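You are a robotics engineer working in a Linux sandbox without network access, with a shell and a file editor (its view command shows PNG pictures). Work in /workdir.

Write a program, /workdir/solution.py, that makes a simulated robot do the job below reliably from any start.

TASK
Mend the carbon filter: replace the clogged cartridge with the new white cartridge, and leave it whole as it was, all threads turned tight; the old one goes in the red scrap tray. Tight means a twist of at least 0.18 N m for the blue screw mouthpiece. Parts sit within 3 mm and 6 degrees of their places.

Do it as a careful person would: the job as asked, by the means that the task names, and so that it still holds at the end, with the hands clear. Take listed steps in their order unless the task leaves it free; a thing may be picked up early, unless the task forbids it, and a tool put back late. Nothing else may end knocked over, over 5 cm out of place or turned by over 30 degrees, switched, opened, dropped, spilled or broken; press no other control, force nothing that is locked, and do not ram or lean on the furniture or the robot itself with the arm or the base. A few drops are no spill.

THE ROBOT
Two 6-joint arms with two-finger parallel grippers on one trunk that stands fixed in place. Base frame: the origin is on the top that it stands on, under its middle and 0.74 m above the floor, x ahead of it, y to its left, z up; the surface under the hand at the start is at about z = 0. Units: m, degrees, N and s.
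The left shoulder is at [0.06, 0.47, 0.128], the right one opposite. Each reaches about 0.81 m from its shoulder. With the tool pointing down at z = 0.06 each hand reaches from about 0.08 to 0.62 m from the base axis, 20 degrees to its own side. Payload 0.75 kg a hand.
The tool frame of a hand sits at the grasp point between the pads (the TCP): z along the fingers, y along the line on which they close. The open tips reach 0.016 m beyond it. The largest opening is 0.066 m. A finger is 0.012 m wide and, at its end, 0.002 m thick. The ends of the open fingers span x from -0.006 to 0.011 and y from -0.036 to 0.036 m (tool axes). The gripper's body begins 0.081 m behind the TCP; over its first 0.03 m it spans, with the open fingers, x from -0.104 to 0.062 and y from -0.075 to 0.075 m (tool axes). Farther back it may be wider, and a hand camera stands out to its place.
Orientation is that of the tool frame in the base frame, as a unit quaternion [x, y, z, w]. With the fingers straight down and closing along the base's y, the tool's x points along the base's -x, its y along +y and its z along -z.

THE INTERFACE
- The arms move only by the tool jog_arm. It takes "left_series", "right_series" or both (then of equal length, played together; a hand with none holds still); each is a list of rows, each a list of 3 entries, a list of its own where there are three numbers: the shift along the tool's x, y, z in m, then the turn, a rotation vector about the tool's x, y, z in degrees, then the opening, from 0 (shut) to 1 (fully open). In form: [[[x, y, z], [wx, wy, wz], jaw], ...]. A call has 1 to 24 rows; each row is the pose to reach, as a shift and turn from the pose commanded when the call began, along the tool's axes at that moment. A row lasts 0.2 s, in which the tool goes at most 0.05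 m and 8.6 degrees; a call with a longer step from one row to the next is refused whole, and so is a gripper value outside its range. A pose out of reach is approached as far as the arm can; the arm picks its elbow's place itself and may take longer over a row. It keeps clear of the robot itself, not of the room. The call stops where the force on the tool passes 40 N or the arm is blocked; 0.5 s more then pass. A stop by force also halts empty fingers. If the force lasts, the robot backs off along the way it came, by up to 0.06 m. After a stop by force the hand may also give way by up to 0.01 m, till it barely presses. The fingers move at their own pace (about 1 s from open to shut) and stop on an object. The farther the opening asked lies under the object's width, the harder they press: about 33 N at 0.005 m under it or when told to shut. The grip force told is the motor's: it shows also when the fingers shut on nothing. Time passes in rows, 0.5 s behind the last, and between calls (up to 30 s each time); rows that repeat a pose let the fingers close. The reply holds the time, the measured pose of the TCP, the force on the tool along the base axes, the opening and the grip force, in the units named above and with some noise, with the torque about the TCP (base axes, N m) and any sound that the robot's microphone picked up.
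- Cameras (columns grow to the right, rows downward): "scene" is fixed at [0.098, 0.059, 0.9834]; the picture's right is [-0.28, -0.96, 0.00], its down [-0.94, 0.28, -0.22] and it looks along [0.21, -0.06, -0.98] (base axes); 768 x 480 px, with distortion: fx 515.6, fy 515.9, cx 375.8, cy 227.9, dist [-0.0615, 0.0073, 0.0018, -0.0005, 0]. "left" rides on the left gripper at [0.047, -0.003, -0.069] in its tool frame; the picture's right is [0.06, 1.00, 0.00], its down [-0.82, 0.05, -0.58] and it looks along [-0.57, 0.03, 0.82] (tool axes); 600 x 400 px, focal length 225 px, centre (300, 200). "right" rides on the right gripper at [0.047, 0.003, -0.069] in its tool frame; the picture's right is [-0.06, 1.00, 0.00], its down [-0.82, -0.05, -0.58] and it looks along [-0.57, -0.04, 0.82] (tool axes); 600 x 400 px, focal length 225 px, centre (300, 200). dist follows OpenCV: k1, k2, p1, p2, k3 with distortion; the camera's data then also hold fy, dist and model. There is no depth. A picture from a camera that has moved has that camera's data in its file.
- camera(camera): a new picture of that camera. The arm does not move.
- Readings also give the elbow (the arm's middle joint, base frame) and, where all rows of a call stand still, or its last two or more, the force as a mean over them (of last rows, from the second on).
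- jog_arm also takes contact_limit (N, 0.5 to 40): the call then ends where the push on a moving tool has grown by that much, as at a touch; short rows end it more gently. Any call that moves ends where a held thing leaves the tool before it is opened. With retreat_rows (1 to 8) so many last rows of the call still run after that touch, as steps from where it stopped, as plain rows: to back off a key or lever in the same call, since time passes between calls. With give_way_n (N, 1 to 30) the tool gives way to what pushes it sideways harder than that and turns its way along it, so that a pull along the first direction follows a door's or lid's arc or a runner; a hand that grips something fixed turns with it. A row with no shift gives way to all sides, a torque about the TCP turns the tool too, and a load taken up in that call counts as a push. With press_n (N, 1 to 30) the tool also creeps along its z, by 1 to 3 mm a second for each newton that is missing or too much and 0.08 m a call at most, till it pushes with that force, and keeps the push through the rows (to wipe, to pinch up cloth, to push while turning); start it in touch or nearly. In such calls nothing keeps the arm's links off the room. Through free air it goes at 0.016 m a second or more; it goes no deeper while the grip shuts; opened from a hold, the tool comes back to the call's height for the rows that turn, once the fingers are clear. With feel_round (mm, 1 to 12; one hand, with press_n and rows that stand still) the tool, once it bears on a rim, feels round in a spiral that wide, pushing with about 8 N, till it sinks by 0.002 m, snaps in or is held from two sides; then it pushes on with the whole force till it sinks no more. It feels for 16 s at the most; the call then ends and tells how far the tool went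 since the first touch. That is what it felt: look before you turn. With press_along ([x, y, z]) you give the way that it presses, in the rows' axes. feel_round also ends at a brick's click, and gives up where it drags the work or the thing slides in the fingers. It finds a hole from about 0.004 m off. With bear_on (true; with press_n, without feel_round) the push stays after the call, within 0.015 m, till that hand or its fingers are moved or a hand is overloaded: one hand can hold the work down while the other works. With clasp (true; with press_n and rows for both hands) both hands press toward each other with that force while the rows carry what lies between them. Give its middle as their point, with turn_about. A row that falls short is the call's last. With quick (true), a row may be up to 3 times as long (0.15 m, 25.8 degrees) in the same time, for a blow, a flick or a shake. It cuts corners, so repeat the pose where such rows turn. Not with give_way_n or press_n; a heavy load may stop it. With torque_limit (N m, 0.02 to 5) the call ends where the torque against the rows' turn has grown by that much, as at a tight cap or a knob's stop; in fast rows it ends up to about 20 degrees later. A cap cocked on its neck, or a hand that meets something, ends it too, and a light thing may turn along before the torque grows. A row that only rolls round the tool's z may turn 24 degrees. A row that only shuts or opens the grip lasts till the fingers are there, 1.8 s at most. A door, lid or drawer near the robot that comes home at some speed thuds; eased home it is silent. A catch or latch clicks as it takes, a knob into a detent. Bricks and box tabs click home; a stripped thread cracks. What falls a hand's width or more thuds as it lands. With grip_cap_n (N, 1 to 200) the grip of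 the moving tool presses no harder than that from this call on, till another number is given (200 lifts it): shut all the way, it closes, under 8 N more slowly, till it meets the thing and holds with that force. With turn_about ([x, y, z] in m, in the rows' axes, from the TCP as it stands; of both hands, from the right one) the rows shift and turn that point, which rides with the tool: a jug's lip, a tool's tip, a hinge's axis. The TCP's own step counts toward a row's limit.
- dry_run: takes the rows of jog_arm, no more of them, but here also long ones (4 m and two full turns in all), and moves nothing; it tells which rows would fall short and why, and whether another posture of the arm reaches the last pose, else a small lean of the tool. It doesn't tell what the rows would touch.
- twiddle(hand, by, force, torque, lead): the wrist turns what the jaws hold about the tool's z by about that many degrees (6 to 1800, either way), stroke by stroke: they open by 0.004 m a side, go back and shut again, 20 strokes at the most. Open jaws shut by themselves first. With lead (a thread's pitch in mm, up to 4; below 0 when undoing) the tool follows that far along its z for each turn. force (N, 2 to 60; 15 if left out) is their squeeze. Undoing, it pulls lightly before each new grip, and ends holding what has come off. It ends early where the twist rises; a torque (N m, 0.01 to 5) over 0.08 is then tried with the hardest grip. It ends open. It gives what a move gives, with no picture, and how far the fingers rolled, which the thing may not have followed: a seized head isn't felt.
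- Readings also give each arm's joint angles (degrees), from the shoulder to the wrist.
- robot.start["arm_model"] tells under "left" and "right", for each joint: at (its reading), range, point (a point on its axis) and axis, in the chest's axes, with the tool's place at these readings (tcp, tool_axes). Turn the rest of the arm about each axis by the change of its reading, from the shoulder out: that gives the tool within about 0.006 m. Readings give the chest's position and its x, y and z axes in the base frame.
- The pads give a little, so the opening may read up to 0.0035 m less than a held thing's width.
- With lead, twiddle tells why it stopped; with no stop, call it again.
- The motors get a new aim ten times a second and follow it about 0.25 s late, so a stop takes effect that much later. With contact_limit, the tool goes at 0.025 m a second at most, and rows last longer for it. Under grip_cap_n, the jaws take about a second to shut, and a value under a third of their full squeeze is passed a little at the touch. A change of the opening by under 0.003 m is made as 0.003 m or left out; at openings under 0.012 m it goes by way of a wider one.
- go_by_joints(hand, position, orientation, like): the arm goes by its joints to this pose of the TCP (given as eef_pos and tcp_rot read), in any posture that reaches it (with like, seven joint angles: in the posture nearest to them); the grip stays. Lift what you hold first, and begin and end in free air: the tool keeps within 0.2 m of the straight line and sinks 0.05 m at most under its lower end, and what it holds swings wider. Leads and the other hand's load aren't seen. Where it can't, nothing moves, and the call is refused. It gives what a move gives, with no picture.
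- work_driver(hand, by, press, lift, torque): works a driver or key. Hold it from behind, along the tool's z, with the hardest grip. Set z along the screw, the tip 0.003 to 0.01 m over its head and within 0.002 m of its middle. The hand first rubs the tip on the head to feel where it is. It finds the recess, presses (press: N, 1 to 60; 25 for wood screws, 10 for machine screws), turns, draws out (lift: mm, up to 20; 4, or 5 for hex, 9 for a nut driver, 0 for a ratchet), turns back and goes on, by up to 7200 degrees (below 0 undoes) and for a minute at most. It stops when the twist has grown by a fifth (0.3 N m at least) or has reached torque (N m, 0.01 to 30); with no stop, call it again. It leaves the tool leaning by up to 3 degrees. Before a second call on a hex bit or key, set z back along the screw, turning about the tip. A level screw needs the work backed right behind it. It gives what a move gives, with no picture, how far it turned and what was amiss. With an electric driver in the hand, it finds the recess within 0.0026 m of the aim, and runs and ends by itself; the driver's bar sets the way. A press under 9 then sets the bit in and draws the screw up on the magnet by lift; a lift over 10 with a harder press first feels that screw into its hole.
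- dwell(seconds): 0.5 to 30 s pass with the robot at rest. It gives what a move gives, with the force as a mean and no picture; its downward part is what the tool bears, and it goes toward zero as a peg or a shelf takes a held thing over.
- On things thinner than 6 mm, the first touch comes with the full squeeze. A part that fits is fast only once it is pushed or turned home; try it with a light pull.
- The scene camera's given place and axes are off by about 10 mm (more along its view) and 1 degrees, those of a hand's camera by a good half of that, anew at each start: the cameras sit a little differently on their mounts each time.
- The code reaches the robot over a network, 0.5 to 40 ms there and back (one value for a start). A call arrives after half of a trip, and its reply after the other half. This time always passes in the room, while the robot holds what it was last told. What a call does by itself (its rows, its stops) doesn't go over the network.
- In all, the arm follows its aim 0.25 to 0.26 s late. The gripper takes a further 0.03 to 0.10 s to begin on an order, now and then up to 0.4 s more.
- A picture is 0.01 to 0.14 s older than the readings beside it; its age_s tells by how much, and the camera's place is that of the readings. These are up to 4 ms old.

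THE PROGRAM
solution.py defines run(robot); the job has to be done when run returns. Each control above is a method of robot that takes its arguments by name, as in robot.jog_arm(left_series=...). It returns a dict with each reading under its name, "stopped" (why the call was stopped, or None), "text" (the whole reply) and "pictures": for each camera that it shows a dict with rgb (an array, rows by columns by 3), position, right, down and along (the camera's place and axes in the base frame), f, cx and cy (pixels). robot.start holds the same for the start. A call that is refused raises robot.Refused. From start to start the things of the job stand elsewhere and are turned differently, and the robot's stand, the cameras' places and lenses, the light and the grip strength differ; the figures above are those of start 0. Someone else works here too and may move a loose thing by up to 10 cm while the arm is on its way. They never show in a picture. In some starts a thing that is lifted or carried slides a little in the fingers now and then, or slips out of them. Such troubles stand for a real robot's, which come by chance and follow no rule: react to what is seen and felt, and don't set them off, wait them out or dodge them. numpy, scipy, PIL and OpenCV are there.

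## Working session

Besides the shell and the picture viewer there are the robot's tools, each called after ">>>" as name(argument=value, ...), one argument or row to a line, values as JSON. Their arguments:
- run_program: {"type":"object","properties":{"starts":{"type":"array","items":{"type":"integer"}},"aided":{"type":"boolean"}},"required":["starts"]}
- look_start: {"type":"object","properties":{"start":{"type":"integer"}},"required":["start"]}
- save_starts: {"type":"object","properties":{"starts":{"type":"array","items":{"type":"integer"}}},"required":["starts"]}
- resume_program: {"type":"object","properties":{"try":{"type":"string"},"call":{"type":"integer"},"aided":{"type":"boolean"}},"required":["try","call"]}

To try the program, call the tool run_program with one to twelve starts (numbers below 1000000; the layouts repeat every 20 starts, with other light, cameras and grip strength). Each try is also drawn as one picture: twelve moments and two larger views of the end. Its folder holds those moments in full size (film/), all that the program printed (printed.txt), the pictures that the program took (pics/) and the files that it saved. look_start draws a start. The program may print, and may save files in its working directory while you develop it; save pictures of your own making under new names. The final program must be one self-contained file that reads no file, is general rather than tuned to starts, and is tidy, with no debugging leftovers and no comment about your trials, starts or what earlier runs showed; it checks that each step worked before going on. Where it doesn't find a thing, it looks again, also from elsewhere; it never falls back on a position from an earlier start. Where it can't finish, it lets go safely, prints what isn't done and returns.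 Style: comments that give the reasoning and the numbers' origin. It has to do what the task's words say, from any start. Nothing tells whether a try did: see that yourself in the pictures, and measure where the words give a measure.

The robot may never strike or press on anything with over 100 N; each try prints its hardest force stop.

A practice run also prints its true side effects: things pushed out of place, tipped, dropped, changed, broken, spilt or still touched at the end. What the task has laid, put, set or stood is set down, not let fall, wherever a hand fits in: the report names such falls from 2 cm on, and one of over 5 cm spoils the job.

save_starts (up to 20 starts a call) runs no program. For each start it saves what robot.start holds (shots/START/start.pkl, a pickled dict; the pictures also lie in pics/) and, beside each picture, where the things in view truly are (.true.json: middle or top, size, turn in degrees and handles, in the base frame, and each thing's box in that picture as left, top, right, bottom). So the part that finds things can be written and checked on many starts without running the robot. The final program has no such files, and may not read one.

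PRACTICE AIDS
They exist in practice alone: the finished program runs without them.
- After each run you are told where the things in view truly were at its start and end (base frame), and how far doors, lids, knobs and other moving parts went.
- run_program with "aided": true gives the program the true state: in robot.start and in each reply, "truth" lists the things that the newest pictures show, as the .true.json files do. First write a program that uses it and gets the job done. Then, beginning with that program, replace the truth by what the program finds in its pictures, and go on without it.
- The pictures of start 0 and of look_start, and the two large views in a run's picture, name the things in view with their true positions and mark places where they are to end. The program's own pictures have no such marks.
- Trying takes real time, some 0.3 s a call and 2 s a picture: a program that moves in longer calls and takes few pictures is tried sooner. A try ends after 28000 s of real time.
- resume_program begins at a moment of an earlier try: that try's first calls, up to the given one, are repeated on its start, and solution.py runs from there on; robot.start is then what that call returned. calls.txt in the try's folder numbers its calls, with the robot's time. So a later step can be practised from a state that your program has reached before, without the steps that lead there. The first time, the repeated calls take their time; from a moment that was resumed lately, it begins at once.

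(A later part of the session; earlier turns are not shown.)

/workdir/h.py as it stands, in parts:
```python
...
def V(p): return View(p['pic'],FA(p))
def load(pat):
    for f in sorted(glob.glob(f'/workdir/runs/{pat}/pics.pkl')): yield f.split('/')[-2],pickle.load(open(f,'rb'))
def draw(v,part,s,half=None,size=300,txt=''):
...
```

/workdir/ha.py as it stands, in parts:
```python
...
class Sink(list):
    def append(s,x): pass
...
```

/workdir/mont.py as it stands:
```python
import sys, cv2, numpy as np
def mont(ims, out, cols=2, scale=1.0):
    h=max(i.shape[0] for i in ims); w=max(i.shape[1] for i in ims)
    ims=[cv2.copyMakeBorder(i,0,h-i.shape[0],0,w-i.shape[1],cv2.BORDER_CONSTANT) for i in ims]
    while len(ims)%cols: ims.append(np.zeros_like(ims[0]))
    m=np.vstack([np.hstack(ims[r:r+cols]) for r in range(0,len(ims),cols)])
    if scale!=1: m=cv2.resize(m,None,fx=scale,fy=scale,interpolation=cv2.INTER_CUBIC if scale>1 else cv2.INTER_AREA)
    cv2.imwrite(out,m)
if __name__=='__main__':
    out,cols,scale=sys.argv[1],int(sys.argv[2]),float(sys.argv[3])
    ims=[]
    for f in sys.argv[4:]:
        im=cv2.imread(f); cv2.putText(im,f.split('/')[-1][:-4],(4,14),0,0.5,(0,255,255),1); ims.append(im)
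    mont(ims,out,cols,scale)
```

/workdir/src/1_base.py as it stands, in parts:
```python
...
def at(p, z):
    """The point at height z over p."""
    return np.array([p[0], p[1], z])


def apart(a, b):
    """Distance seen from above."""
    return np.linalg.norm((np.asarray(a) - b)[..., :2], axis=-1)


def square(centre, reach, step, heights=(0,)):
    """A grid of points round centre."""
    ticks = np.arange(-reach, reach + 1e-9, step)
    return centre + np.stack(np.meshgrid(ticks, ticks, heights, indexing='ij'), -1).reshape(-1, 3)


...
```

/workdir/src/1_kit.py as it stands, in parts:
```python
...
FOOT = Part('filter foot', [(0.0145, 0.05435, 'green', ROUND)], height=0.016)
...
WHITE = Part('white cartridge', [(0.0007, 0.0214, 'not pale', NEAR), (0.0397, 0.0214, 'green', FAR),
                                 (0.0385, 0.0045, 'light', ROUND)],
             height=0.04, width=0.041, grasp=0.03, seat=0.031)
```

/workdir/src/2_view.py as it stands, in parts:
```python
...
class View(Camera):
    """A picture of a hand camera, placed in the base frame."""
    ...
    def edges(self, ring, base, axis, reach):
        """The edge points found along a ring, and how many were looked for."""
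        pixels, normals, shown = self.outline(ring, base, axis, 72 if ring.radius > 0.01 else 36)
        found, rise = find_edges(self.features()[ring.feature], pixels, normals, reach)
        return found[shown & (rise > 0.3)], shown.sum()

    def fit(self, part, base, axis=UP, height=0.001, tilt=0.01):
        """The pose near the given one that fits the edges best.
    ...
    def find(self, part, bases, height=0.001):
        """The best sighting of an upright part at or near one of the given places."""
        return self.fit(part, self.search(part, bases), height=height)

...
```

>>> run_program(
  starts=[104,107,110,140,141,143,146,151,152,154,155,157],
  aided=true,
)

```text
start 104: the program ran to its end; ended at 2446 s after 1531 calls; force stops 0; side effects: none; picture: runs/036_start104/film.png
truly, at the start (base frame, m): white cartridge middle [0.25, -0.306, 0.031], turned 14.0 degrees; glass filter dome middle [0.305, -0.048, 0.065], turned -90.0 degrees; blue screw mouthpiece middle [0.305, -0.048, 0.121], turned -90.0 degrees; scrap top [0.265, 0.187, 0.015], turned -90.0 degrees; red scrap tray middle [0.265, 0.187, 0.02], turned -90.0 degrees; steel filter foot middle [0.316, -0.048, 0.064], turned -90.0 degrees; green work board middle [0.415, -0.048, 0.006], turned -90.0 degrees; filter leaflet middle [0.572, -0.048, 0.144], turned -90.0 degrees
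truly, at the end (base frame, m): white cartridge middle [0.302, -0.048, 0.051], turned 28.0 degrees; brass filter screen middle [0.301, -0.048, 0.079], turned -93.0 degrees; glass filter dome middle [0.302, -0.047, 0.065], turned -98.0 degrees; blue screw mouthpiece middle [0.302, -0.048, 0.121], turned -1.0 degrees; clogged cartridge middle [0.263, 0.184, 0.035], turned -79.0 degrees; scrap top [0.265, 0.187, 0.015], turned -90.0 degrees; red scrap tray middle [0.265, 0.187, 0.02], turned -90.0 degrees; filter leaflet middle [0.572, -0.048, 0.144], turned -90.0 degrees; steel filter foot middle [0.313, -0.049, 0.064], turned -95.0 degrees; green work board middle [0.415, -0.048, 0.006], turned -90.0 degrees
The mouthpiece missed the rod.
The filter is mended.

start 107: the program ran to its end; ended at 1784 s after 1266 calls; force stops 0; side effects: none; picture: runs/036_start107/film.png
truly, at the start (base frame, m): white cartridge middle [0.221, -0.285, 0.031], turned 12.0 degrees; glass filter dome middle [0.255, 0.002, 0.065], turned -90.0 degrees; blue screw mouthpiece middle [0.255, 0.002, 0.121], turned -90.0 degrees; scrap top [0.215, 0.237, 0.015], turned -90.0 degrees; filter leaflet middle [0.522, 0.002, 0.144], turned -90.0 degrees; steel filter foot middle [0.266, 0.002, 0.064], turned -90.0 degrees; green work board middle [0.365, 0.002, 0.006], turned -90.0 degrees; red scrap tray middle [0.215, 0.237, 0.02], turned -90.0 degrees
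truly, at the end (base frame, m): glass filter dome middle [0.252, 0.003, 0.065], turned -93.0 degrees; blue screw mouthpiece middle [0.252, 0.003, 0.121], turned -24.0 degrees; clogged cartridge middle [0.214, 0.234, 0.035], turned -78.0 degrees; scrap top [0.215, 0.237, 0.015], turned -90.0 degrees; red scrap tray middle [0.215, 0.237, 0.02], turned -90.0 degrees; filter leaflet middle [0.522, 0.002, 0.144], turned -90.0 degrees; green work board middle [0.365, 0.002, 0.006], turned -90.0 degrees; steel filter foot middle [0.263, 0.003, 0.064], turned -93.0 degrees
Starting a step anew: the white cartridge is not where it was.
The filter is mended.

start 110: the program ran to its end; ended at 1733 s after 1281 calls; force stops 0; side effects: none; picture: runs/036_start110/film.png
truly, at the start (base frame, m): white cartridge middle [0.37, -0.15, 0.031], turned 99.0 degrees; glass filter dome middle [0.355, 0.052, 0.065], turned -90.0 degrees; blue screw mouthpiece middle [0.355, 0.052, 0.121], turned -90.0 degrees; scrap top [0.315, 0.287, 0.015], turned -90.0 degrees; red scrap tray middle [0.315, 0.287, 0.02], turned -90.0 degrees; steel filter foot middle [0.366, 0.052, 0.064], turned -90.0 degrees; green work board middle [0.465, 0.052, 0.006], turned -90.0 degrees; filter leaflet middle [0.622, 0.052, 0.144], turned -90.0 degrees
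truly, at the end (base frame, m): glass filter dome middle [0.355, 0.053, 0.065], turned -87.0 degrees; blue screw mouthpiece middle [0.355, 0.052, 0.121], turned -13.0 degrees; clogged cartridge middle [0.314, 0.285, 0.035], turned -75.0 degrees; scrap top [0.315, 0.287, 0.015], turned -90.0 degrees; red scrap tray middle [0.315, 0.287, 0.02], turned -90.0 degrees; steel filter foot middle [0.366, 0.052, 0.064], turned -91.0 degrees; green work board middle [0.465, 0.052, 0.006], turned -90.0 degrees; filter leaflet middle [0.622, 0.052, 0.144], turned -90.0 degrees
The filter is mended.

start 140: the program ran to its end; ended at 1873 s after 1331 calls; force stops 0; side effects: none; picture: runs/036_start140/film.png
truly, at the start (base frame, m): white cartridge middle [0.273, -0.193, 0.031], turned 171.0 degrees; glass filter dome middle [0.355, 0.052, 0.065], turned -90.0 degrees; blue screw mouthpiece middle [0.355, 0.052, 0.121], turned -90.0 degrees; scrap top [0.315, 0.287, 0.015], turned -90.0 degrees; red scrap tray middle [0.315, 0.287, 0.02], turned -90.0 degrees; steel filter foot middle [0.366, 0.052, 0.064], turned -90.0 degrees; green work board middle [0.465, 0.052, 0.006], turned -90.0 degrees; filter leaflet middle [0.622, 0.052, 0.144], turned -90.0 degrees
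truly, at the end (base frame, m): glass filter dome middle [0.354, 0.054, 0.065], turned -90.0 degrees; blue screw mouthpiece middle [0.355, 0.054, 0.121], turned -18.0 degrees; clogged cartridge middle [0.316, 0.285, 0.035], turned -72.0 degrees; scrap top [0.315, 0.287, 0.015], turned -90.0 degrees; red scrap tray middle [0.315, 0.287, 0.02], turned -90.0 degrees; steel filter foot middle [0.366, 0.054, 0.064], turned -92.0 degrees; green work board middle [0.465, 0.052, 0.006], turned -90.0 degrees; filter leaflet middle [0.622, 0.052, 0.144], turned -90.0 degrees
The filter is mended.

start 141: the program ran to its end; ended at 2002 s after 1355 calls; force stops 0; side effects: none; picture: runs/036_start141/film.png
truly, at the start (base frame, m): white cartridge middle [0.228, -0.262, 0.031], turned -54.0 degrees; glass filter dome middle [0.255, 0.002, 0.065], turned -90.0 degrees; blue screw mouthpiece middle [0.255, 0.002, 0.121], turned -90.0 degrees; scrap top [0.215, 0.237, 0.015], turned -90.0 degrees; steel filter foot middle [0.266, 0.002, 0.064], turned -90.0 degrees; filter leaflet middle [0.522, 0.002, 0.144], turned -90.0 degrees; red scrap tray middle [0.215, 0.237, 0.02], turned -90.0 degrees; green work board middle [0.365, 0.002, 0.006], turned -90.0 degrees
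truly, at the end (base frame, m): glass filter dome middle [0.254, 0.005, 0.065], turned -91.0 degrees; blue screw mouthpiece middle [0.253, 0.004, 0.121], turned -13.0 degrees; clogged cartridge middle [0.216, 0.239, 0.035], turned -76.0 degrees; scrap top [0.215, 0.237, 0.015], turned -90.0 degrees; red scrap tray middle [0.215, 0.237, 0.02], turned -90.0 degrees; filter leaflet middle [0.522, 0.002, 0.144], turned -90.0 degrees; green work board middle [0.365, 0.002, 0.006], turned -90.0 degrees; steel filter foot middle [0.264, 0.004, 0.064], turned -93.0 degrees
The filter is mended.

start 143: the program ran to its end; ended at 1527 s after 1135 calls; force stops 0; side effects: none; picture: runs/036_start143/film.png
truly, at the start (base frame, m): white cartridge middle [0.344, -0.114, 0.031], turned -151.0 degrees; glass filter dome middle [0.305, 0.052, 0.065], turned -90.0 degrees; blue screw mouthpiece middle [0.305, 0.052, 0.121], turned -90.0 degrees; scrap top [0.265, 0.287, 0.015], turned -90.0 degrees; steel filter foot middle [0.316, 0.052, 0.064], turned -90.0 degrees; red scrap tray middle [0.265, 0.287, 0.02], turned -90.0 degrees; green work board middle [0.415, 0.052, 0.006], turned -90.0 degrees; filter leaflet middle [0.572, 0.052, 0.144], turned -90.0 degrees
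truly, at the end (base frame, m): glass filter dome middle [0.305, 0.051, 0.065], turned -89.0 degrees; blue screw mouthpiece middle [0.304, 0.052, 0.121], turned 2.0 degrees; clogged cartridge middle [0.266, 0.284, 0.035], turned -70.0 degrees; scrap top [0.265, 0.287, 0.015], turned -90.0 degrees; red scrap tray middle [0.265, 0.287, 0.02], turned -90.0 degrees; filter leaflet middle [0.572, 0.052, 0.144], turned -90.0 degrees; steel filter foot middle [0.316, 0.052, 0.064], turned -91.0 degrees; green work board middle [0.415, 0.052, 0.006], turned -90.0 degrees
The filter is mended.

start 146: the program ran to its end; ended at 1915 s after 1364 calls; force stops 0; side effects: none; picture: runs/036_start146/film.png
truly, at the start (base frame, m): white cartridge middle [0.242, -0.232, 0.031], turned -81.0 degrees; glass filter dome middle [0.305, -0.048, 0.065], turned -90.0 degrees; blue screw mouthpiece middle [0.305, -0.048, 0.121], turned -90.0 degrees; scrap top [0.265, 0.187, 0.015], turned -90.0 degrees; red scrap tray middle [0.265, 0.187, 0.02], turned -90.0 degrees; steel filter foot middle [0.316, -0.048, 0.064], turned -90.0 degrees; green work board middle [0.415, -0.048, 0.006], turned -90.0 degrees; filter leaflet middle [0.572, -0.048, 0.144], turned -90.0 degrees
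truly, at the end (base frame, m): white cartridge middle [0.305, -0.048, 0.051], turned -78.0 degrees; brass filter screen middle [0.305, -0.049, 0.079], turned -90.0 degrees; glass filter dome middle [0.305, -0.048, 0.065], turned -94.0 degrees; blue screw mouthpiece middle [0.304, -0.048, 0.121], turned 115.0 degrees; clogged cartridge middle [0.265, 0.183, 0.035], turned -80.0 degrees; scrap top [0.265, 0.187, 0.015], turned -90.0 degrees; red scrap tray middle [0.265, 0.187, 0.02], turned -90.0 degrees; filter leaflet middle [0.572, -0.048, 0.144], turned -90.0 degrees; steel filter foot middle [0.316, -0.049, 0.064], turned -93.0 degrees; green work board middle [0.415, -0.048, 0.006], turned -90.0 degrees
The white cartridge missed the rod.
The white cartridge missed the rod.
The filter is mended.

start 151: the program ran to its end; ended at 2528 s after 1577 calls; force stops 0; side effects: none; picture: runs/036_start151/film.png
truly, at the start (base frame, m): white cartridge middle [0.412, -0.191, 0.031], turned 82.0 degrees; glass filter dome middle [0.355, 0.002, 0.065], turned -90.0 degrees; blue screw mouthpiece middle [0.355, 0.002, 0.121], turned -90.0 degrees; scrap top [0.315, 0.237, 0.015], turned -90.0 degrees; red scrap tray middle [0.315, 0.237, 0.02], turned -90.0 degrees; steel filter foot middle [0.366, 0.002, 0.064], turned -90.0 degrees; green work board middle [0.465, 0.002, 0.006], turned -90.0 degrees; filter leaflet middle [0.622, 0.002, 0.144], turned -90.0 degrees
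truly, at the end (base frame, m): glass filter dome middle [0.357, 0.004, 0.065], turned -95.0 degrees; blue screw mouthpiece middle [0.358, 0.004, 0.121], turned -133.0 degrees; clogged cartridge middle [0.317, 0.237, 0.035], turned -74.0 degrees; scrap top [0.315, 0.237, 0.015], turned -90.0 degrees; red scrap tray middle [0.315, 0.237, 0.02], turned -90.0 degrees; steel filter foot middle [0.369, 0.002, 0.064], turned -98.0 degrees; green work board middle [0.465, 0.002, 0.006], turned -90.0 degrees; filter leaflet middle [0.622, 0.002, 0.144], turned -90.0 degrees
Starting a step anew: the brass screen is not where it was.
The filter is mended.

start 152: the program ran to its end; ended at 2126 s after 1428 calls; force stops 0; side effects: none; picture: runs/036_start152/film.png
truly, at the start (base frame, m): white cartridge middle [0.143, -0.208, 0.031], turned -71.0 degrees; glass filter dome middle [0.255, 0.002, 0.065], turned -90.0 degrees; blue screw mouthpiece middle [0.255, 0.002, 0.121], turned -90.0 degrees; scrap top [0.215, 0.237, 0.015], turned -90.0 degrees; filter leaflet middle [0.522, 0.002, 0.144], turned -90.0 degrees; steel filter foot middle [0.266, 0.002, 0.064], turned -90.0 degrees; green work board middle [0.365, 0.002, 0.006], turned -90.0 degrees; red scrap tray middle [0.215, 0.237, 0.02], turned -90.0 degrees
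truly, at the end (base frame, m): glass filter dome middle [0.254, 0.003, 0.065], turned -93.0 degrees; blue screw mouthpiece middle [0.254, 0.001, 0.121], turned -15.0 degrees; clogged cartridge middle [0.214, 0.235, 0.035], turned -79.0 degrees; scrap top [0.215, 0.236, 0.015], turned -90.0 degrees; red scrap tray middle [0.215, 0.236, 0.02], turned -90.0 degrees; filter leaflet middle [0.522, 0.002, 0.144], turned -90.0 degrees; green work board middle [0.365, 0.002, 0.006], turned -90.0 degrees; steel filter foot middle [0.265, 0.001, 0.064], turned -93.0 degrees
The filter is mended.

start 154: the program ran to its end; ended at 1784 s after 1360 calls; force stops 0; side effects: none; picture: runs/036_start154/film.png
truly, at the start (base frame, m): white cartridge middle [0.267, -0.275, 0.031], turned -29.0 degrees; glass filter dome middle [0.355, -0.098, 0.065], turned -90.0 degrees; blue screw mouthpiece middle [0.355, -0.098, 0.121], turned -90.0 degrees; scrap top [0.315, 0.137, 0.015], turned -90.0 degrees; red scrap tray middle [0.315, 0.137, 0.02], turned -90.0 degrees; steel filter foot middle [0.366, -0.098, 0.064], turned -90.0 degrees; green work board middle [0.465, -0.098, 0.006], turned -90.0 degrees; filter leaflet middle [0.622, -0.098, 0.144], turned -90.0 degrees
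truly, at the end (base frame, m): white cartridge middle [0.355, -0.096, 0.051], turned -25.0 degrees; brass filter screen middle [0.354, -0.096, 0.079], turned -98.0 degrees; glass filter dome middle [0.355, -0.095, 0.065], turned -93.0 degrees; blue screw mouthpiece middle [0.355, -0.096, 0.121], turned 123.0 degrees; clogged cartridge middle [0.315, 0.135, 0.035], turned -15.0 degrees; scrap top [0.315, 0.137, 0.015], turned -90.0 degrees; red scrap tray middle [0.315, 0.137, 0.02], turned -90.0 degrees; steel filter foot middle [0.366, -0.097, 0.064], turned -92.0 degrees; green work board middle [0.465, -0.098, 0.006], turned -90.0 degrees; filter leaflet middle [0.622, -0.098, 0.144], turned -90.0 degrees; wand dock middle [0.454, 0.685, 0.069], turned -90.0 degrees
The white cartridge missed the rod.
The white cartridge missed the rod.
Starting a step anew: the glass dome has slid to the fingertips.
The filter is mended.

start 155: the program ran to its end; ended at 1945 s after 1373 calls; force stops 0; side effects: none; picture: runs/036_start155/film.png
truly, at the start (base frame, m): white cartridge middle [0.279, -0.201, 0.031], turned 66.0 degrees; glass filter dome middle [0.305, -0.048, 0.065], turned -90.0 degrees; blue screw mouthpiece middle [0.305, -0.048, 0.121], turned -90.0 degrees; scrap top [0.265, 0.187, 0.015], turned -90.0 degrees; steel filter foot middle [0.316, -0.048, 0.064], turned -90.0 degrees; red scrap tray middle [0.265, 0.187, 0.02], turned -90.0 degrees; green work board middle [0.415, -0.048, 0.006], turned -90.0 degrees; filter leaflet middle [0.572, -0.048, 0.144], turned -90.0 degrees
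truly, at the end (base frame, m): brass filter screen middle [0.302, -0.049, 0.079], turned -105.0 degrees; glass filter dome middle [0.303, -0.049, 0.065], turned -101.0 degrees; blue screw mouthpiece middle [0.303, -0.049, 0.121], turned -21.0 degrees; clogged cartridge middle [0.268, 0.186, 0.035], turned -79.0 degrees; scrap top [0.265, 0.187, 0.015], turned -90.0 degrees; red scrap tray middle [0.265, 0.187, 0.02], turned -90.0 degrees; steel filter foot middle [0.314, -0.05, 0.064], turned -96.0 degrees; filter leaflet middle [0.572, -0.048, 0.144], turned -90.0 degrees; green work board middle [0.415, -0.048, 0.006], turned -90.0 degrees
Starting a step anew: the filter is not to be seen.
The filter is mended.

start 157: the program ran to its end; ended at 2258 s after 1452 calls; force stops 0; side effects: none; picture: runs/036_start157/film.png
truly, at the start (base frame, m): white cartridge middle [0.321, -0.284, 0.031], turned 95.0 degrees; glass filter dome middle [0.305, 0.002, 0.065], turned -90.0 degrees; blue screw mouthpiece middle [0.305, 0.002, 0.121], turned -90.0 degrees; scrap top [0.265, 0.237, 0.015], turned -90.0 degrees; red scrap tray middle [0.265, 0.237, 0.02], turned -90.0 degrees; steel filter foot middle [0.316, 0.002, 0.064], turned -90.0 degrees; green work board middle [0.415, 0.002, 0.006], turned -90.0 degrees; filter leaflet middle [0.572, 0.002, 0.144], turned -90.0 degrees
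truly, at the end (base frame, m): white cartridge middle [0.303, 0.003, 0.051], turned 119.0 degrees; brass filter screen middle [0.304, 0.003, 0.079], turned -87.0 degrees; glass filter dome middle [0.303, 0.004, 0.065], turned -92.0 degrees; blue screw mouthpiece middle [0.303, 0.003, 0.121], turned -11.0 degrees; clogged cartridge middle [0.267, 0.238, 0.035], turned -75.0 degrees; scrap top [0.265, 0.237, 0.015], turned -90.0 degrees; red scrap tray middle [0.265, 0.237, 0.02], turned -90.0 degrees; filter leaflet middle [0.572, 0.002, 0.144], turned -90.0 degrees; steel filter foot middle [0.315, 0.003, 0.064], turned -92.0 degrees; green work board middle [0.415, 0.002, 0.006], turned -90.0 degrees
The filter is mended.
```

```bash
cd /workdir; python3 rep.py 036; grep -B14 -A5 "not to be seen" runs/036_start155/log.txt | sed 's/np.float64//g; s/array//g' | cut -c1-170
```

```text
036_start104 legs 8 creeps 167 entered [-8.4 -6.1 -6.2 -0.  -6. ] [0.21 0.31 0.34] [0.31] filled 32.1
       CAUGHT brass screen 0.03477267327836746
036_start107 legs 9 creeps 79 entered [-11.2  -6.8  -6.6  -5. ] [0.24 0.26 0.26 0.36] [0.3] filled 24.6
       RETRY the white cartridge is not where it was [(784.9, ([0.3794, 0.3247, 0.2456])), (791.3, ([ 0.2203, -0.2836, 0.0805]))]
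       look_for white cartridge [ 0.2213 -0.2847 0.18 ] [ 0.2012 -0.2139 0.009 ] 0.92
        hand brass screen 0.23 0.92 SLID [ 1. -0.1 6.3] [-0.3 -0.2 0.1]
036_start110 legs 9 creeps 75 entered [ -7.7 -10.7  -8.2  -5.4] [0.27 0.27 0.33] [0.28 0.33] filled 25.0
        hand clogged cartridge 0.01 0.63 SLID [-0.4 -0.4 12.2] [-1.2 0.6 0. ]
036_start140 legs 9 creeps 93 entered [ -7.  -10.3  -9.6  -5.4] [0.22 0.05 0.06 0.19 0.26 0.32 0.34] [0.33] filled 47.4
       CAUGHT brass screen 0.030689842569024642
036_start141 legs 8 creeps 109 entered [-7.9 -8.7 -6.3 -5.2] [0.18 0.2  0.29 0.37] [0.36] filled 28.0
        hand glass dome 0.46 0.89 SLID [ 0.7 -0.4 2.6] [-1.4 0.4 0. ]
036_start143 legs 8 creeps 63 entered [-9.8 -6.9 -6.9 -6.5] [0.2  0.2  0.24 0.28 0.31 0.34] [0.4] filled 47.7
        hand white cartridge 0.55 0.67 SLID [-3.1 -0.2 2.2] [ 1.9 0.1 -0.3]
036_start146 legs 8 creeps 97 entered [-2.4 -2.1 -9.2 -9.3 -7.6 -5.8] [0.28 0.33] [0.3] filled 28.7
        hand white cartridge 0.26 0.86 SLID [ 2.8 -0.2 6.9] [-7.3 0.1 0.4]
        hand white cartridge 0.21 0.7 SLID [-2.1 0.2 7.1] [-0.3 -0.2 0. ]
036_start151 legs 9 creeps 176 entered [-7.4 -6.1 -6.9 -6.3] [0.18 0.2  0.3  0.25 0.34 0.33] [0.31] filled 36.1
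       CAUGHT white cartridge 0.02695907323633933
       RETRY the brass screen is not where it was [(909.4, ([0.3816, 0.3306, 0.2454])), (1450.1, ([ 0.2525, -0.0752, 0.0592]))]
       look_for brass screen [ 0.2497 -0.0766 0.18 ] [0.2363 0.0161 0.0123] 1.0
036_start152 legs 8 creeps 126 entered [-3.  -6.6 -6.7 -5. ] [0.21 0.28 0.4 ] [0.4] filled 32.3
       CAUGHT white cartridge 0.08193832398038985
036_start154 legs 10 creeps 73 entered [ -1.9  -1.8 -10.2  -9.3  -6.2  -6. ] [0.24 0.32 0.38] [0.3] filled 25.8
        hand glass dome 0.13 0.94 SLID [ 0.2 -0.4 16.6] [-0.3 0.2 0. ]
       RETRY the glass dome has slid to the fingertips [(763.7, ([0.3793, 0.3295, 0.2472])), (1291.7, ([ 0.353 , -0.2271, 0.1202]))]
036_start155 legs 9 creeps 95 entered [-7.9 -6.4 -6.1 -5.8] [0.27 0.25 0.09 0.3  0.34] [0.25 0.33 0.33] filled 41.9
       RETRY the filter is not to be seen [(713.6, ([0.3814, 0.3322, 0.2479])), (1123.6, ([ 0.3053, -0.0483, 0.1076]))]
        hand glass dome 0.27 0.94 SLID [1.6 0.4 3.8] [-2.3 -0.6 0. ]
        hand glass dome 0.35 0.94 SLID [ 1.5 -0.1 3.5] [-1.6 0.1 0.1]
036_start157 legs 8 creeps 143 entered [ -4.3 -12.3  -6.6  -4.7] [0.18 0.27 0.27 0.27 0.27 0.37] [0.25 0.21 0.09 0.07 0.07 0.13 0.22 0.29 0.35] filled 25.7
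entered 53 xy 50/90/100 [0.9 2.2 3.8] z [-12.3  -9.8  -6.6  -3.3   0. ] q 
foot 401 xy 50/90/100 [0.4 1.2 2.9] z [0. 0. 0. 0. 0.] q [34. 42. 59.]
lower 107 xy 50/90/100 [0.9 2.2 4.6] z [-1.2 -0.5  0.1  1.5 81.9] q 
place 148 xy 50/90/100 [ 0.4  2.5 19.1] z [-1.3 -0.9 -0.2  0.4  0.9] q [ 0. 82. 98.]
settle n [ 2.  7. 14.] angle [0.4 0.9 2.2]
  entered brass screen [ 0.1 -1.9 -6.4]
  hand brass screen 1.0 1.0  [-0.3 -0.2  0.7] [-0.3 -0.4 -0. ]
  hand brass screen 0.83 0.83  [-0.2 -0.2  0.4] [-0.4 -0.3 -0. ]
  lower brass screen [ 0.2 -1.5  0.3]
BRING glass dome on the rod right [0.2061 0.0307 0.011 ] [ 0.305  -0.0464  0.027 ] t 1015.1 lean 10.0 roll [(-90.0), (0.0)]
  place glass dome [0.1 0.5 0.2] 1.0
  settle 0 [-0.1  0.3  2.4] [-0.2  0.2  2.4] 0.42
  place glass dome [-0.2  0.1  0.1] 0.96
  settle 4 [-1.5  1.8  0.1] [0.7 0.5 0.2] 0.38
  held glass dome 0.0558 0.94 [ 0.2 -0.4  0.3] [-0.6 -0.4 57.9]
  hand glass dome 0.94 0.94  [0.4 0.3 0. ] [-0.3 -0.3 -0.1]
  foot [ 0.2 -0.6  0. ] 0.44 32
  hand glass dome 0.94 0.95  [ 0.5  0.2 -0. ] [-0.4 -0.2 -0.1]
  settle 2 [-0.5 -0.2  3.5] [-0.4 -1.1  1.8] 0.47
RETRY the filter is not to be seen [(713.6, ([0.3814, 0.3322, 0.2479])), (1123.6, ([ 0.3053, -0.0483,  0.1076]))]
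  hand glass dome 0.94 0.94  [0.3 0.4 0. ] [-0.3 -0.3 -0.1]
  hand glass dome 0.94 0.94  [ 0.4  0.4 -0. ] [-0.3 -0.3 -0.1]
  lower glass dome [ 0.   0.8 -0.5]
  place glass dome [ 0.6  0.6 -0.2] 1.0
BRING glass dome on the rod right [ 0.3358 -0.1768  0.011 ] [ 0.3053 -0.047   0.027 ] t 1164.1 lean 0.0 roll [(-0.0), (-0.0)]
```

```bash
cd /workdir && for s in 146 154; do echo == $s; awk '/BRING white/{f=1} /BRING brass screen on/{f=0} f' runs/036_start$s/log.txt | grep -E "held|true|entered|SLID|sink|hand" | cut -c1-130 | awk '/hand/{h=$0; next} /true|held/{print h} {print}'; done; echo; awk '/BRING mouthpiece on/{f=1} /mouth \[/{f=0} f' runs/036_start104/log.txt | grep -E "held|true|entered|SLID|sink|settle" | cut -c1-130
```

```text
== 146

  held white cartridge 0.04 0.82 [ 0.3 -0.4 -0.6] [ 0.1 -0.8 29. ]
  hand white cartridge 0.7 0.7  [ 0.  0. -0.] [ 0.  -0.1 -0. ]
   true aim [0.304, -0.051, 0.143] -76.0 3 foot [0.316, -0.048] -90.0
  sink 10.5 16.0 6.8
  entered white cartridge [ 0.4  1.6 -2.4]
  hand white cartridge 0.7 0.7  [ 0.1  0.  -0. ] [-0.1  0.   0. ]
   true aim [0.303, -0.052, 0.144] -75.0 2 foot [0.316, -0.048] -90.0
  sink 11.2 18.0 7.7
  entered white cartridge [ 0.5  0.1 -2.1]
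  hand white cartridge 0.7 0.7  [ 0. -0.  0.] [-0.1  0.   0. ]
   true aim [0.304, -0.05, 0.143] -75.0 2 foot [0.316, -0.048] -90.0
  sink 10.5 14.0 13.4
  entered white cartridge [ 1.6  3.2 -9.2]
== 154

  held white cartridge 0.04 0.85 [-0.6  1.1 -1. ] [-0.5  1.  30.3]
  hand white cartridge 0.67 0.67  [-0.1  0.   0.1] [ 0.2 -0.   0. ]
   true aim [0.353, -0.099, 0.141] -21.0 0 foot [0.367, -0.097] -90.0
  sink 9.6 16.0 5.7
  entered white cartridge [-1.5  0.3 -1.9]
  hand white cartridge 0.68 0.68  [-0.2  0.1  0.1] [ 0.1 -0.3  0. ]
   true aim [0.353, -0.1, 0.142] -22.0 2 foot [0.367, -0.097] -90.0
  sink 9.9 16.0 5.9
  entered white cartridge [-0.5 -0.8 -1.8]
  hand white cartridge 0.68 0.68  [-0.2  0.1  0.1] [ 0.2 -0.2  0. ]
   true aim [0.354, -0.098, 0.142] -22.0 2 foot [0.367, -0.097] -90.0
  sink 10.1 18.0 14.3
  entered white cartridge [  1.4   1.8 -10.2]

  settle 1 [0.8 2.  2. ] [-0.8 -0.2  0.6] 0.44
  settle 4 [-1.7 -0.2 -0.2] [-0.5  0.4  0.5] 0.57
  held mouthpiece 0.0303 0.84 [ 0.7 -0.3  0.2] [ 0.5 -0.5 19. ]
  settle 0 [-0.7 -1.1 -0.1] [-0.9 -1.8 -0.1] 1.36
   true aim [0.306, -0.047, 0.138] 16.0 1 foot [0.316, -0.049] -90.0
  sink 10.5 14.0 4.7
  entered mouthpiece [ 0.8  1.4 -0. ]
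  settle 0 [-1.   0.5  0.6] [-1.1  0.4  0.4] 0.88
  settle 8 [ 0.2 -2.3 -1.3] [-0.1 -0.2 -0.3] 0.5
  settle 3 [ 0.6  0.3 -0.3] [-0.   0.1 -0.4] 0.34
  settle 2 [-0.8 -0.3 -0.4] [-0.3  0.1  0.1] 0.25
   true aim [0.305, -0.048, 0.138] 17.0 0 foot [0.316, -0.049] -90.0
  sink 9.9 18.0 10.0
  entered mouthpiece [-0.1 -0.7 -6. ]
  settle 0 [ 0.9 -0.  -2.2] [ 0.9 -0.  -2.2] 0.22
```

```bash
cd /workdir && awk '/BRING white/{f=1} /BRING brass screen on/{f=0} f' runs/036_start154/log.txt | cut -c1-130 | head -24; cat > t37.py <<'E'
from h import *
d,P=next(load('036_start155'))
ims=[]
for i,p in enumerate(P):
    if p['tag']=='hole<thread_on' and p['held']=='glass dome':
        v=V(p); f=np.array([0.305,-0.047,0.011]); s=v.find(FOOT,square(f,0.008,0.001)); print(i,s.base*1000,s.quality,len(s.edges[0]),p['tcp'])
        if len(ims)<3: ims.append(draw(v,FOOT,s,half=0.09,size=400,txt=str(i)))
d,P=next(load('036_start154'))
for i,p in enumerate(P):
    if p['held']=='white cartridge':
        v=V(p); t=p['truth'].get('white cartridge'); s=v.fit(WHITE,at(p['tcp'],p['tcp'][2]-0.030),height=0.0015,tilt=1); print(i,p['tag'],p['tR'].T@(s.base-p['tcp'])*1000,np.degrees(p['tR'].T@s.axis)[:2],s.quality,[len(e) for e in s.edges],t and t['tilt'])
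        if len(ims)<6: ims.append(draw(v,WHITE,s,half=0.04,size=400,txt=str(i)))
mont(ims,'v/m.png',3)
E
python3 t37.py
```

```text
BRING white cartridge on the rod right [ 0.2618 -0.2774  0.011 ] [ 0.3516 -0.0973  0.031 ] t 666.3 lean 0.0 roll [np.float64(0.0),
  place white cartridge [ 3.5  2.9 -0.7] 0.98
  settle 0 [-0.3 -1.2 -0.1] [-0.2 -1.3 -0.1] 0.38
  place white cartridge [-0.1  0.  -0.8] 1.0
  settle 5 [ 0.8 -0.7  0.9] [ 0.3 -0.8 -0.3] 0.77
  held white cartridge 0.04 0.85 [-0.6  1.1 -1. ] [-0.5  1.  30.3]
  hand white cartridge 0.81 0.81  [ 0.4  0.2 -0.1] [-0.6 -0.3  0. ]
  foot [-0.3 -0.2  0. ] 0.65 47
  hand white cartridge 0.61 0.68  [-0.7  0.1  0.7] [ 0.2 -0.2 -0. ]
  settle 5 [-1.   2.2  3. ] [-1.   0.7  0.4] 0.9
  foot [0.2 0.  0. ] 0.61 44
  hand white cartridge 0.61 0.67  [-0.6  0.   0.6] [ 0.1 -0.1 -0. ]
  settle 3 [ 0.7 -0.5  0. ] [ 0.   0.4 -0.1] 0.12
  foot [-0.2  0.   0. ] 0.62 45
  hand white cartridge 0.68 0.68  [-2.4  0.2  1.6] [ 1.5 -0.3  0. ]
  settle 2 [-1.3 -1.   0.9] [-0.2 -0.6  0.7] 0.28
  foot [ 0.3 -0.2  0. ] 0.58 42
  hand white cartridge 0.67 0.67  [-0.1  0.   0.1] [ 0.2 -0.   0. ]
  settle 6 [-0.1 -1.   0.8] [0.  0.1 0.4] 0.25
   true aim [0.353, -0.099, 0.141] -21.0 0 foot [0.367, -0.097] -90.0
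  sink 9.6 16.0 5.7
  foot [-0.1 -0.1  0. ] 0.6 43
  hand white cartridge 0.68 0.67  [-0.2  0.   0.1] [ 0.2 -0.2  0. ]
  entered white cartridge [-1.5  0.3 -1.9]
96 [305.36 -47.01  11.37] 0.4444444444444444 32 [ 0.31 -0.05  0.19]
97 [302.81 -47.72  10.11] 0.18461538461538463 12 [ 0.31 -0.05  0.11]
105 [305.11 -46.56  11.58] 0.4861111111111111 35 [ 0.31 -0.05  0.18]
106 [304.37 -46.91   9.84] 0.4426229508196721 27 [ 0.31 -0.05  0.11]
107 [304.23 -47.33   9.7 ] 0.42028985507246375 29 [ 0.3  -0.05  0.11]
108 [304.54 -46.99   9.85] 0.47058823529411764 32 [ 0.3  -0.05  0.1 ]
79 grasp<bring [ 0.12 -0.12 31.31] [-0.35  0.58] 0.8518518518518519 [26, 30, 36] 0
80 lift<bring [ 0.52  0.03 31.18] [-0.82  0.33] 0.8148148148148148 [26, 26, 36] 1
81 hole<thread_on [-2.42  0.04 32.94] [1.47 0.26] 0.6666666666666666 [6, 30, 36] 1
82 hole<thread_on [-0.13 -0.12 31.65] [-0.34  0.56] 0.6203703703703703 [1, 30, 36] 0
83 hole<thread_on [-2.29  0.01 32.88] [1.36 0.34] 0.6759259259259259 [7, 30, 36] 0
84 hole<thread_on [-2.27 -0.05 32.89] [1.36 0.42] 0.6759259259259259 [7, 30, 36] 0
85 hole<thread_on [-2.43 -0.04 32.96] [1.45 0.32] 0.6759259259259259 [7, 30, 36] 1
86 hole<thread_on [-2.43 -0.02 32.9 ] [1.54 0.26] 0.6759259259259259 [7, 30, 36] 2
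87 hole<thread_on [-2.44 -0.01 32.89] [1.59 0.25] 0.6759259259259259 [7, 30, 36] 2
88 hole<thread_on [-2.46  0.03 32.96] [1.52 0.18] 0.6759259259259259 [7, 30, 36] 2
89 hole<thread_on [-2.52 -0.05 32.95] [1.66 0.29] 0.6759259259259259 [7, 30, 36] 3
90 hole<thread_on [-2.42  0.02 32.95] [1.45 0.2 ] 0.6759259259259259 [7, 30, 36] 1
91 hole<thread_on [-2.47  0.1  33.02] [1.44 0.07] 0.6666666666666666 [6, 30, 36] 1
92 hole<thread_on [-2.36 -0.05 32.88] [1.46 0.33] 0.6666666666666666 [6, 30, 36] 2
93 hole<thread_on [-2.5   0.01 32.89] [1.71 0.22] 0.6759259259259259 [7, 30, 36] 3
94 lower<thread_on [-2.49  0.03 32.93] [1.65 0.19] 0.6851851851851852 [8, 30, 36] 3
95 lower<thread_on [ 0.03 -0.03 31.04] [1.4  0.05] 0.46296296296296297 [14, 25, 11] 1
```

View /workdir/v/m.png

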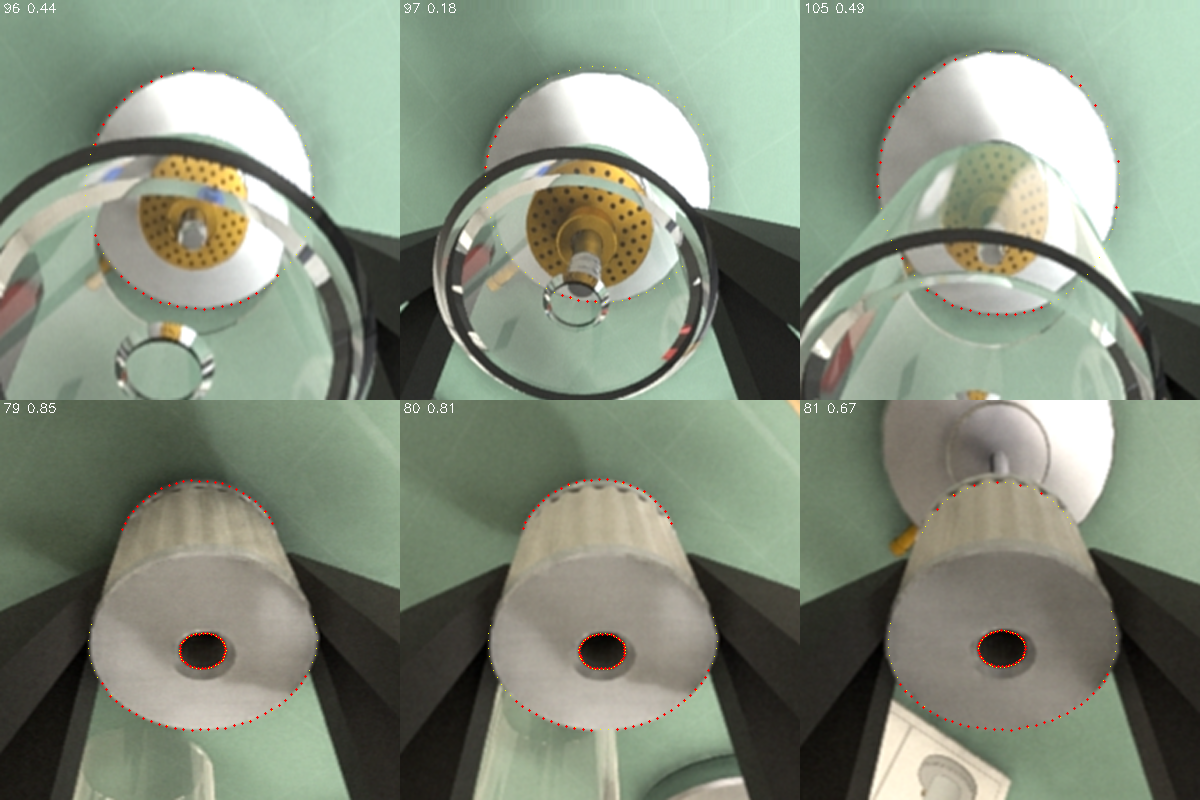

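```bash
cd /workdir && cat > t38.py <<'E'
from h import *
R={}
orig=View.edges
def make(th):
    def e(self,ring,base,axis,reach):
        pts,n=orig(self,ring,base,axis,reach)
        return (pts if len(pts)>=th*n else pts[:0]),n
    return e
fr=[]
for pat in ('034*','035*','036*'):
  for d,P in load(pat):
    hold=None
    for i,p in enumerate(P):
        if p['held']!='white cartridge': continue
        v=V(p); t=p['truth'].get('white cartridge'); View.edges=orig
        if p['tag'] in('thread_on<bring','lift<bring'):
            s=v.fit(WHITE,at(p['tcp'],p['tcp'][2]-0.030),height=0.0015,tilt=1)
            hold=(p['tR'].T@(s.base-p['tcp']),p['tR'].T@s.axis) if s.quality>0.7 else None; z0=t['centre'][2]-p['tcp'][2]; k=0
            if hold: fr.append(('board',round(len(orig(v,WHITE.rings[0],s.base,s.axis,2)[0])/orig(v,WHITE.rings[0],s.base,s.axis,2)[1],2)))
        elif p['tag'].startswith('hole') and hold and abs(t['centre'][2]-p['tcp'][2]-z0)<0.0022 and k<2:
            k+=1; b,a=p['tcp']+p['tR']@hold[0],p['tR']@hold[1]
            e=orig(v,WHITE.rings[0],b,a,4); fr.append(('foot',round(len(e[0])/e[1],2)))
            for th in (0,0.35,0.5,0.7):
                View.edges=make(th); s=v.fit(WHITE,b,a,height=0.0015,tilt=1); R.setdefault(th,[]).append((apart(s.base,b)*1000,s.quality))
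for th,r in R.items(): r=np.array(r); print(th,len(r),np.percentile(r[:,0],[50,75,90,100]),np.percentile(r[:,1],[0,10,50]))
for k in('board','foot'): print(k,sorted(x[1].item() for x in fr if x[0]==k))
E
python3 t38.py
```

```text
0 59 [0.14 0.37 0.73 2.58] [0.5  0.56 0.64]
0.35 59 [0.46 0.83 1.07 1.61] [0.33 0.55 0.61]
0.5 59 [0.44 0.83 1.07 1.61] [0.33 0.55 0.61]
0.7 59 [0.3  0.64 0.9  1.56] [0.33 0.33 0.33]
board [0.96, 1.0, 1.0, 1.0, 1.0, 1.0, 1.0, 1.0, 1.0, 1.0, 1.0, 1.0, 1.0, 1.0, 1.0, 1.0, 1.0, 1.0, 1.0, 1.0, 1.0, 1.0, 1.0, 1.0, 1.0, 1.0, 1.0, 1.0, 1.0, 1.0, 1.0, 1.0]
foot [0.04, 0.04, 0.04, 0.04, 0.04, 0.04, 0.08, 0.08, 0.08, 0.09, 0.09, 0.11, 0.12, 0.12, 0.12, 0.12, 0.12, 0.12, 0.13, 0.15, 0.15, 0.15, 0.15, 0.15, 0.17, 0.17, 0.17, 0.17, 0.18, 0.19, 0.19, 0.19, 0.19, 0.19, 0.19, 0.21, 0.21, 0.22, 0.25, 0.26, 0.27, 0.27, 0.3, 0.3, 0.33, 0.35, 0.35, 0.39, 0.39, 0.42, 0.42, 0.43, 0.46, 0.52, 0.6, 0.6, 0.62, 0.68, 0.68]
```

```bash
cd /workdir && ls && wc -l src/* && cat build.py && cat src/1_base.py src/1_kit.py
```

```text
ana1.pkl
ana1.py
ana2.py
ana3.py
ana4.pkl
ana4.py
ana5.py
base.py
build.py
ed.py
exp.py
h.py
ha.py
kin.py
lib.py
mont.py
o1.txt
old_2_view.py
old_3_arm.py
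pics
plot.py
rep.py
runs
shots
show.py
solution.py
src
src_bak_028
src_bak_033
src_bak_035
start0
t1.py
t10.py
t11.py
t12.py
t13.py
t14.py
t15.py
t16.py
t17.py
t18.py
t19.py
t2.py
t20.py
t21.py
t3.py
t30.py
t31.py
t32.py
t33.py
t34.py
t35.py
t36.py
t37.py
t38.py
t4.py
t5.py
t6.py
t7.py
t8.py
t9.py
v
v1_dev.py
vis.py
   85 src/1_base.py
   48 src/1_kit.py
  212 src/2_view.py
  284 src/3_arm.py
  320 src/4_bench.py
  458 src/5_job.py
  136 src/aided.py
  137 src/aided2.py
   14 src/dev.py
   12 src/ident.py
   17 src/probe.py
 1723 total
import sys,glob,re
final='final' in sys.argv
files=sorted(glob.glob('/workdir/src/[0-9]_*.py'))
extra=[a for a in sys.argv[1:] if a.endswith('.py')]
if extra: files=[f for f in files if int(f.split('/')[-1][0])<=int(sys.argv[1])]+extra
txt=''
for f in files:
    txt+=open(f).read()
    if f.endswith('1_base.py') and not final: txt+=open('/workdir/src/dev.py').read()
if final: txt=''.join(l for l in txt.splitlines(True) if '#DEV' not in l)
open('/workdir/solution.py','w').write(txt.rstrip()+'\n')
"""Mends the carbon filter: its clogged cartridge is replaced with the white one.

The filter is a stack on a rod that stands in a loose foot: cartridge, brass screen, glass dome
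and, screwed onto the rod's tip, the blue mouthpiece. The program
  1. finds the filter with the hand cameras and calibrates both arms on it, as their readings
     are off by more than the rod's holes allow,
  2. unscrews the mouthpiece and stands it, the dome and the screen on free spots of the board,
  3. sets the clogged cartridge down in the scrap tray,
  4. puts the white cartridge, the screen, the dome and the mouthpiece back on the rod, and
  5. screws the mouthpiece down to its former height and tightens it.
Each step is checked by sight or feel. One that fails is begun anew from a fresh look.

Lengths are in m, and places are in the base frame unless the tool frame is named.
"""
from collections import namedtuple
from functools import lru_cache, partial

import cv2
import numpy as np
from scipy.optimize import least_squares, lsq_linear
from scipy.spatial.transform import Rotation

UP = np.array([0.0, 0.0, 1.0])


class Trouble(Exception):
    """A step has failed for good."""


class Retry(Trouble):
    """A step has failed in a way that looking again and starting it anew can mend."""


class Lost(Retry):
    """A part is not at the place where it was thought to be."""

    def __init__(self, part, place, where):
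        super().__init__(f'the {part.name} is not {where}')
        self.part, self.place = part, place


class Stuck(Trouble):
    """The mouthpiece is caught on its thread."""


def turn(vector):
    """Rotation matrix of a rotation vector in radians."""
    return cv2.Rodrigues(np.asarray(vector, float))[0]


def turn_vector(matrix):
    return Rotation.from_matrix(matrix).as_rotvec()


def unit(v):
    return v / np.linalg.norm(v, axis=-1, keepdims=True)


def at(p, z):
    """The point at height z over p."""
    return np.array([p[0], p[1], z])


def apart(a, b):
    """Distance seen from above."""
    return np.linalg.norm((np.asarray(a) - b)[..., :2], axis=-1)


def square(centre, reach, step, heights=(0,)):
    """A grid of points round centre."""
    ticks = np.arange(-reach, reach + 1e-9, step)
    return centre + np.stack(np.meshgrid(ticks, ticks, heights, indexing='ij'), -1).reshape(-1, 3)


def best_of(candidates, score):
    """The candidate that scores highest; they are scored in batches to save memory."""
    batches = np.array_split(candidates, len(candidates) // 2000 + 1)
    return candidates[np.concatenate([score(batch) for batch in batches]).argmax()]


def soft(residuals):
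    """Residuals whose squares grow only like a logarithm, so that stray edges count little."""
    return np.sign(residuals) * np.sqrt(np.log1p(residuals ** 2))


# ---------------------------------------------------------------- the kit
# Sizes (m) are those of the parts themselves, measured in close pictures and between the fingers.

BOARD = 0.011  # top of the green work board
TRAY_FLOOR, TRAY_RIM, TRAY_SIZE = 0.015, 0.029, np.array([0.095, 0.12])
ROD_TIP = 0.116  # the parts are stacked on a rod that stands in the filter's foot
TIGHT_SEAT = 0.103  # bottom of the mouthpiece when it is screwed home

# A circle on a part, z above its bottom, across which a feature of the picture rises outward.
# Of a wall's lower rim only the near side is an outline, of its upper rim only the far side;
# slope tells how much the surface there faces up.
Ring = namedtuple('Ring', 'z radius feature side slope', defaults=[0])
NEAR, FAR, ROUND = 1, -1, 0
# Where a part was seen: the middle of its bottom, its axis, the share of its rings that was
# found, and the edge points on each.
Sighting = namedtuple('Sighting', 'base axis quality edges')


class Part:
    """A round part. It is held at grasp above its bottom, where it is width wide. The rod
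    enters it at hole above its bottom, and on the rod its bottom rests at the height seat."""

    def __init__(self, name, rings, height, width=0, grasp=0, seat=BOARD, hole=0):
        self.name, self.rings = name, [Ring(*ring) for ring in rings]
        self.height, self.width, self.grasp, self.seat, self.hole = height, width, grasp, seat, hole
        self.radius = max(ring.radius for ring in self.rings)
        self.opening = width + 0.018


FOOT = Part('filter foot', [(0.0145, 0.05435, 'green', ROUND)], height=0.016)
MOUTHPIECE = Part('mouthpiece', [(0.0005, 0.0159, 'yellow', NEAR), (0.016, 0.016, 'yellow', FAR),
                                 (0.036, 0.0084, 'yellow', FAR), (0.0362, 0.0047, 'light', ROUND)],
                  height=0.036, width=0.03, grasp=0.0195, seat=0.1105)
# All that shows of the glass is the dark line of its shoulder, with an edge on either side.
DOME = Part('glass dome',
            [(0.0723, 0.0281, 'light', NEAR, 0.35), (0.076, 0.0243, 'light', FAR, 0.35),
             (0.0723, 0.0267, 'dark', NEAR, 0.35), (0.0736, 0.0243, 'dark', FAR, 0.35)],
            height=0.076, width=0.0565, grasp=0.058, seat=0.027, hole=0.0735)
SCREEN = Part('brass screen', [(0.0004, 0.0213, 'blue', NEAR), (0.002, 0.0213, 'blue', FAR)],
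              height=0.015, width=0.016, grasp=0.0195, seat=0.071)
CLOGGED = Part('clogged cartridge', [(0.0004, 0.0207, 'blue', NEAR), (0.04, 0.021, 'blue', FAR),
                                     (0.039, 0.0044, 'light', ROUND)],
               height=0.04, width=0.041, grasp=0.03, seat=0.031)
WHITE = Part('white cartridge', [(0.0007, 0.0214, 'not pale', NEAR), (0.0397, 0.0214, 'green', FAR),
                                 (0.0385, 0.0045, 'light', ROUND)],
             height=0.04, width=0.041, grasp=0.03, seat=0.031)
```

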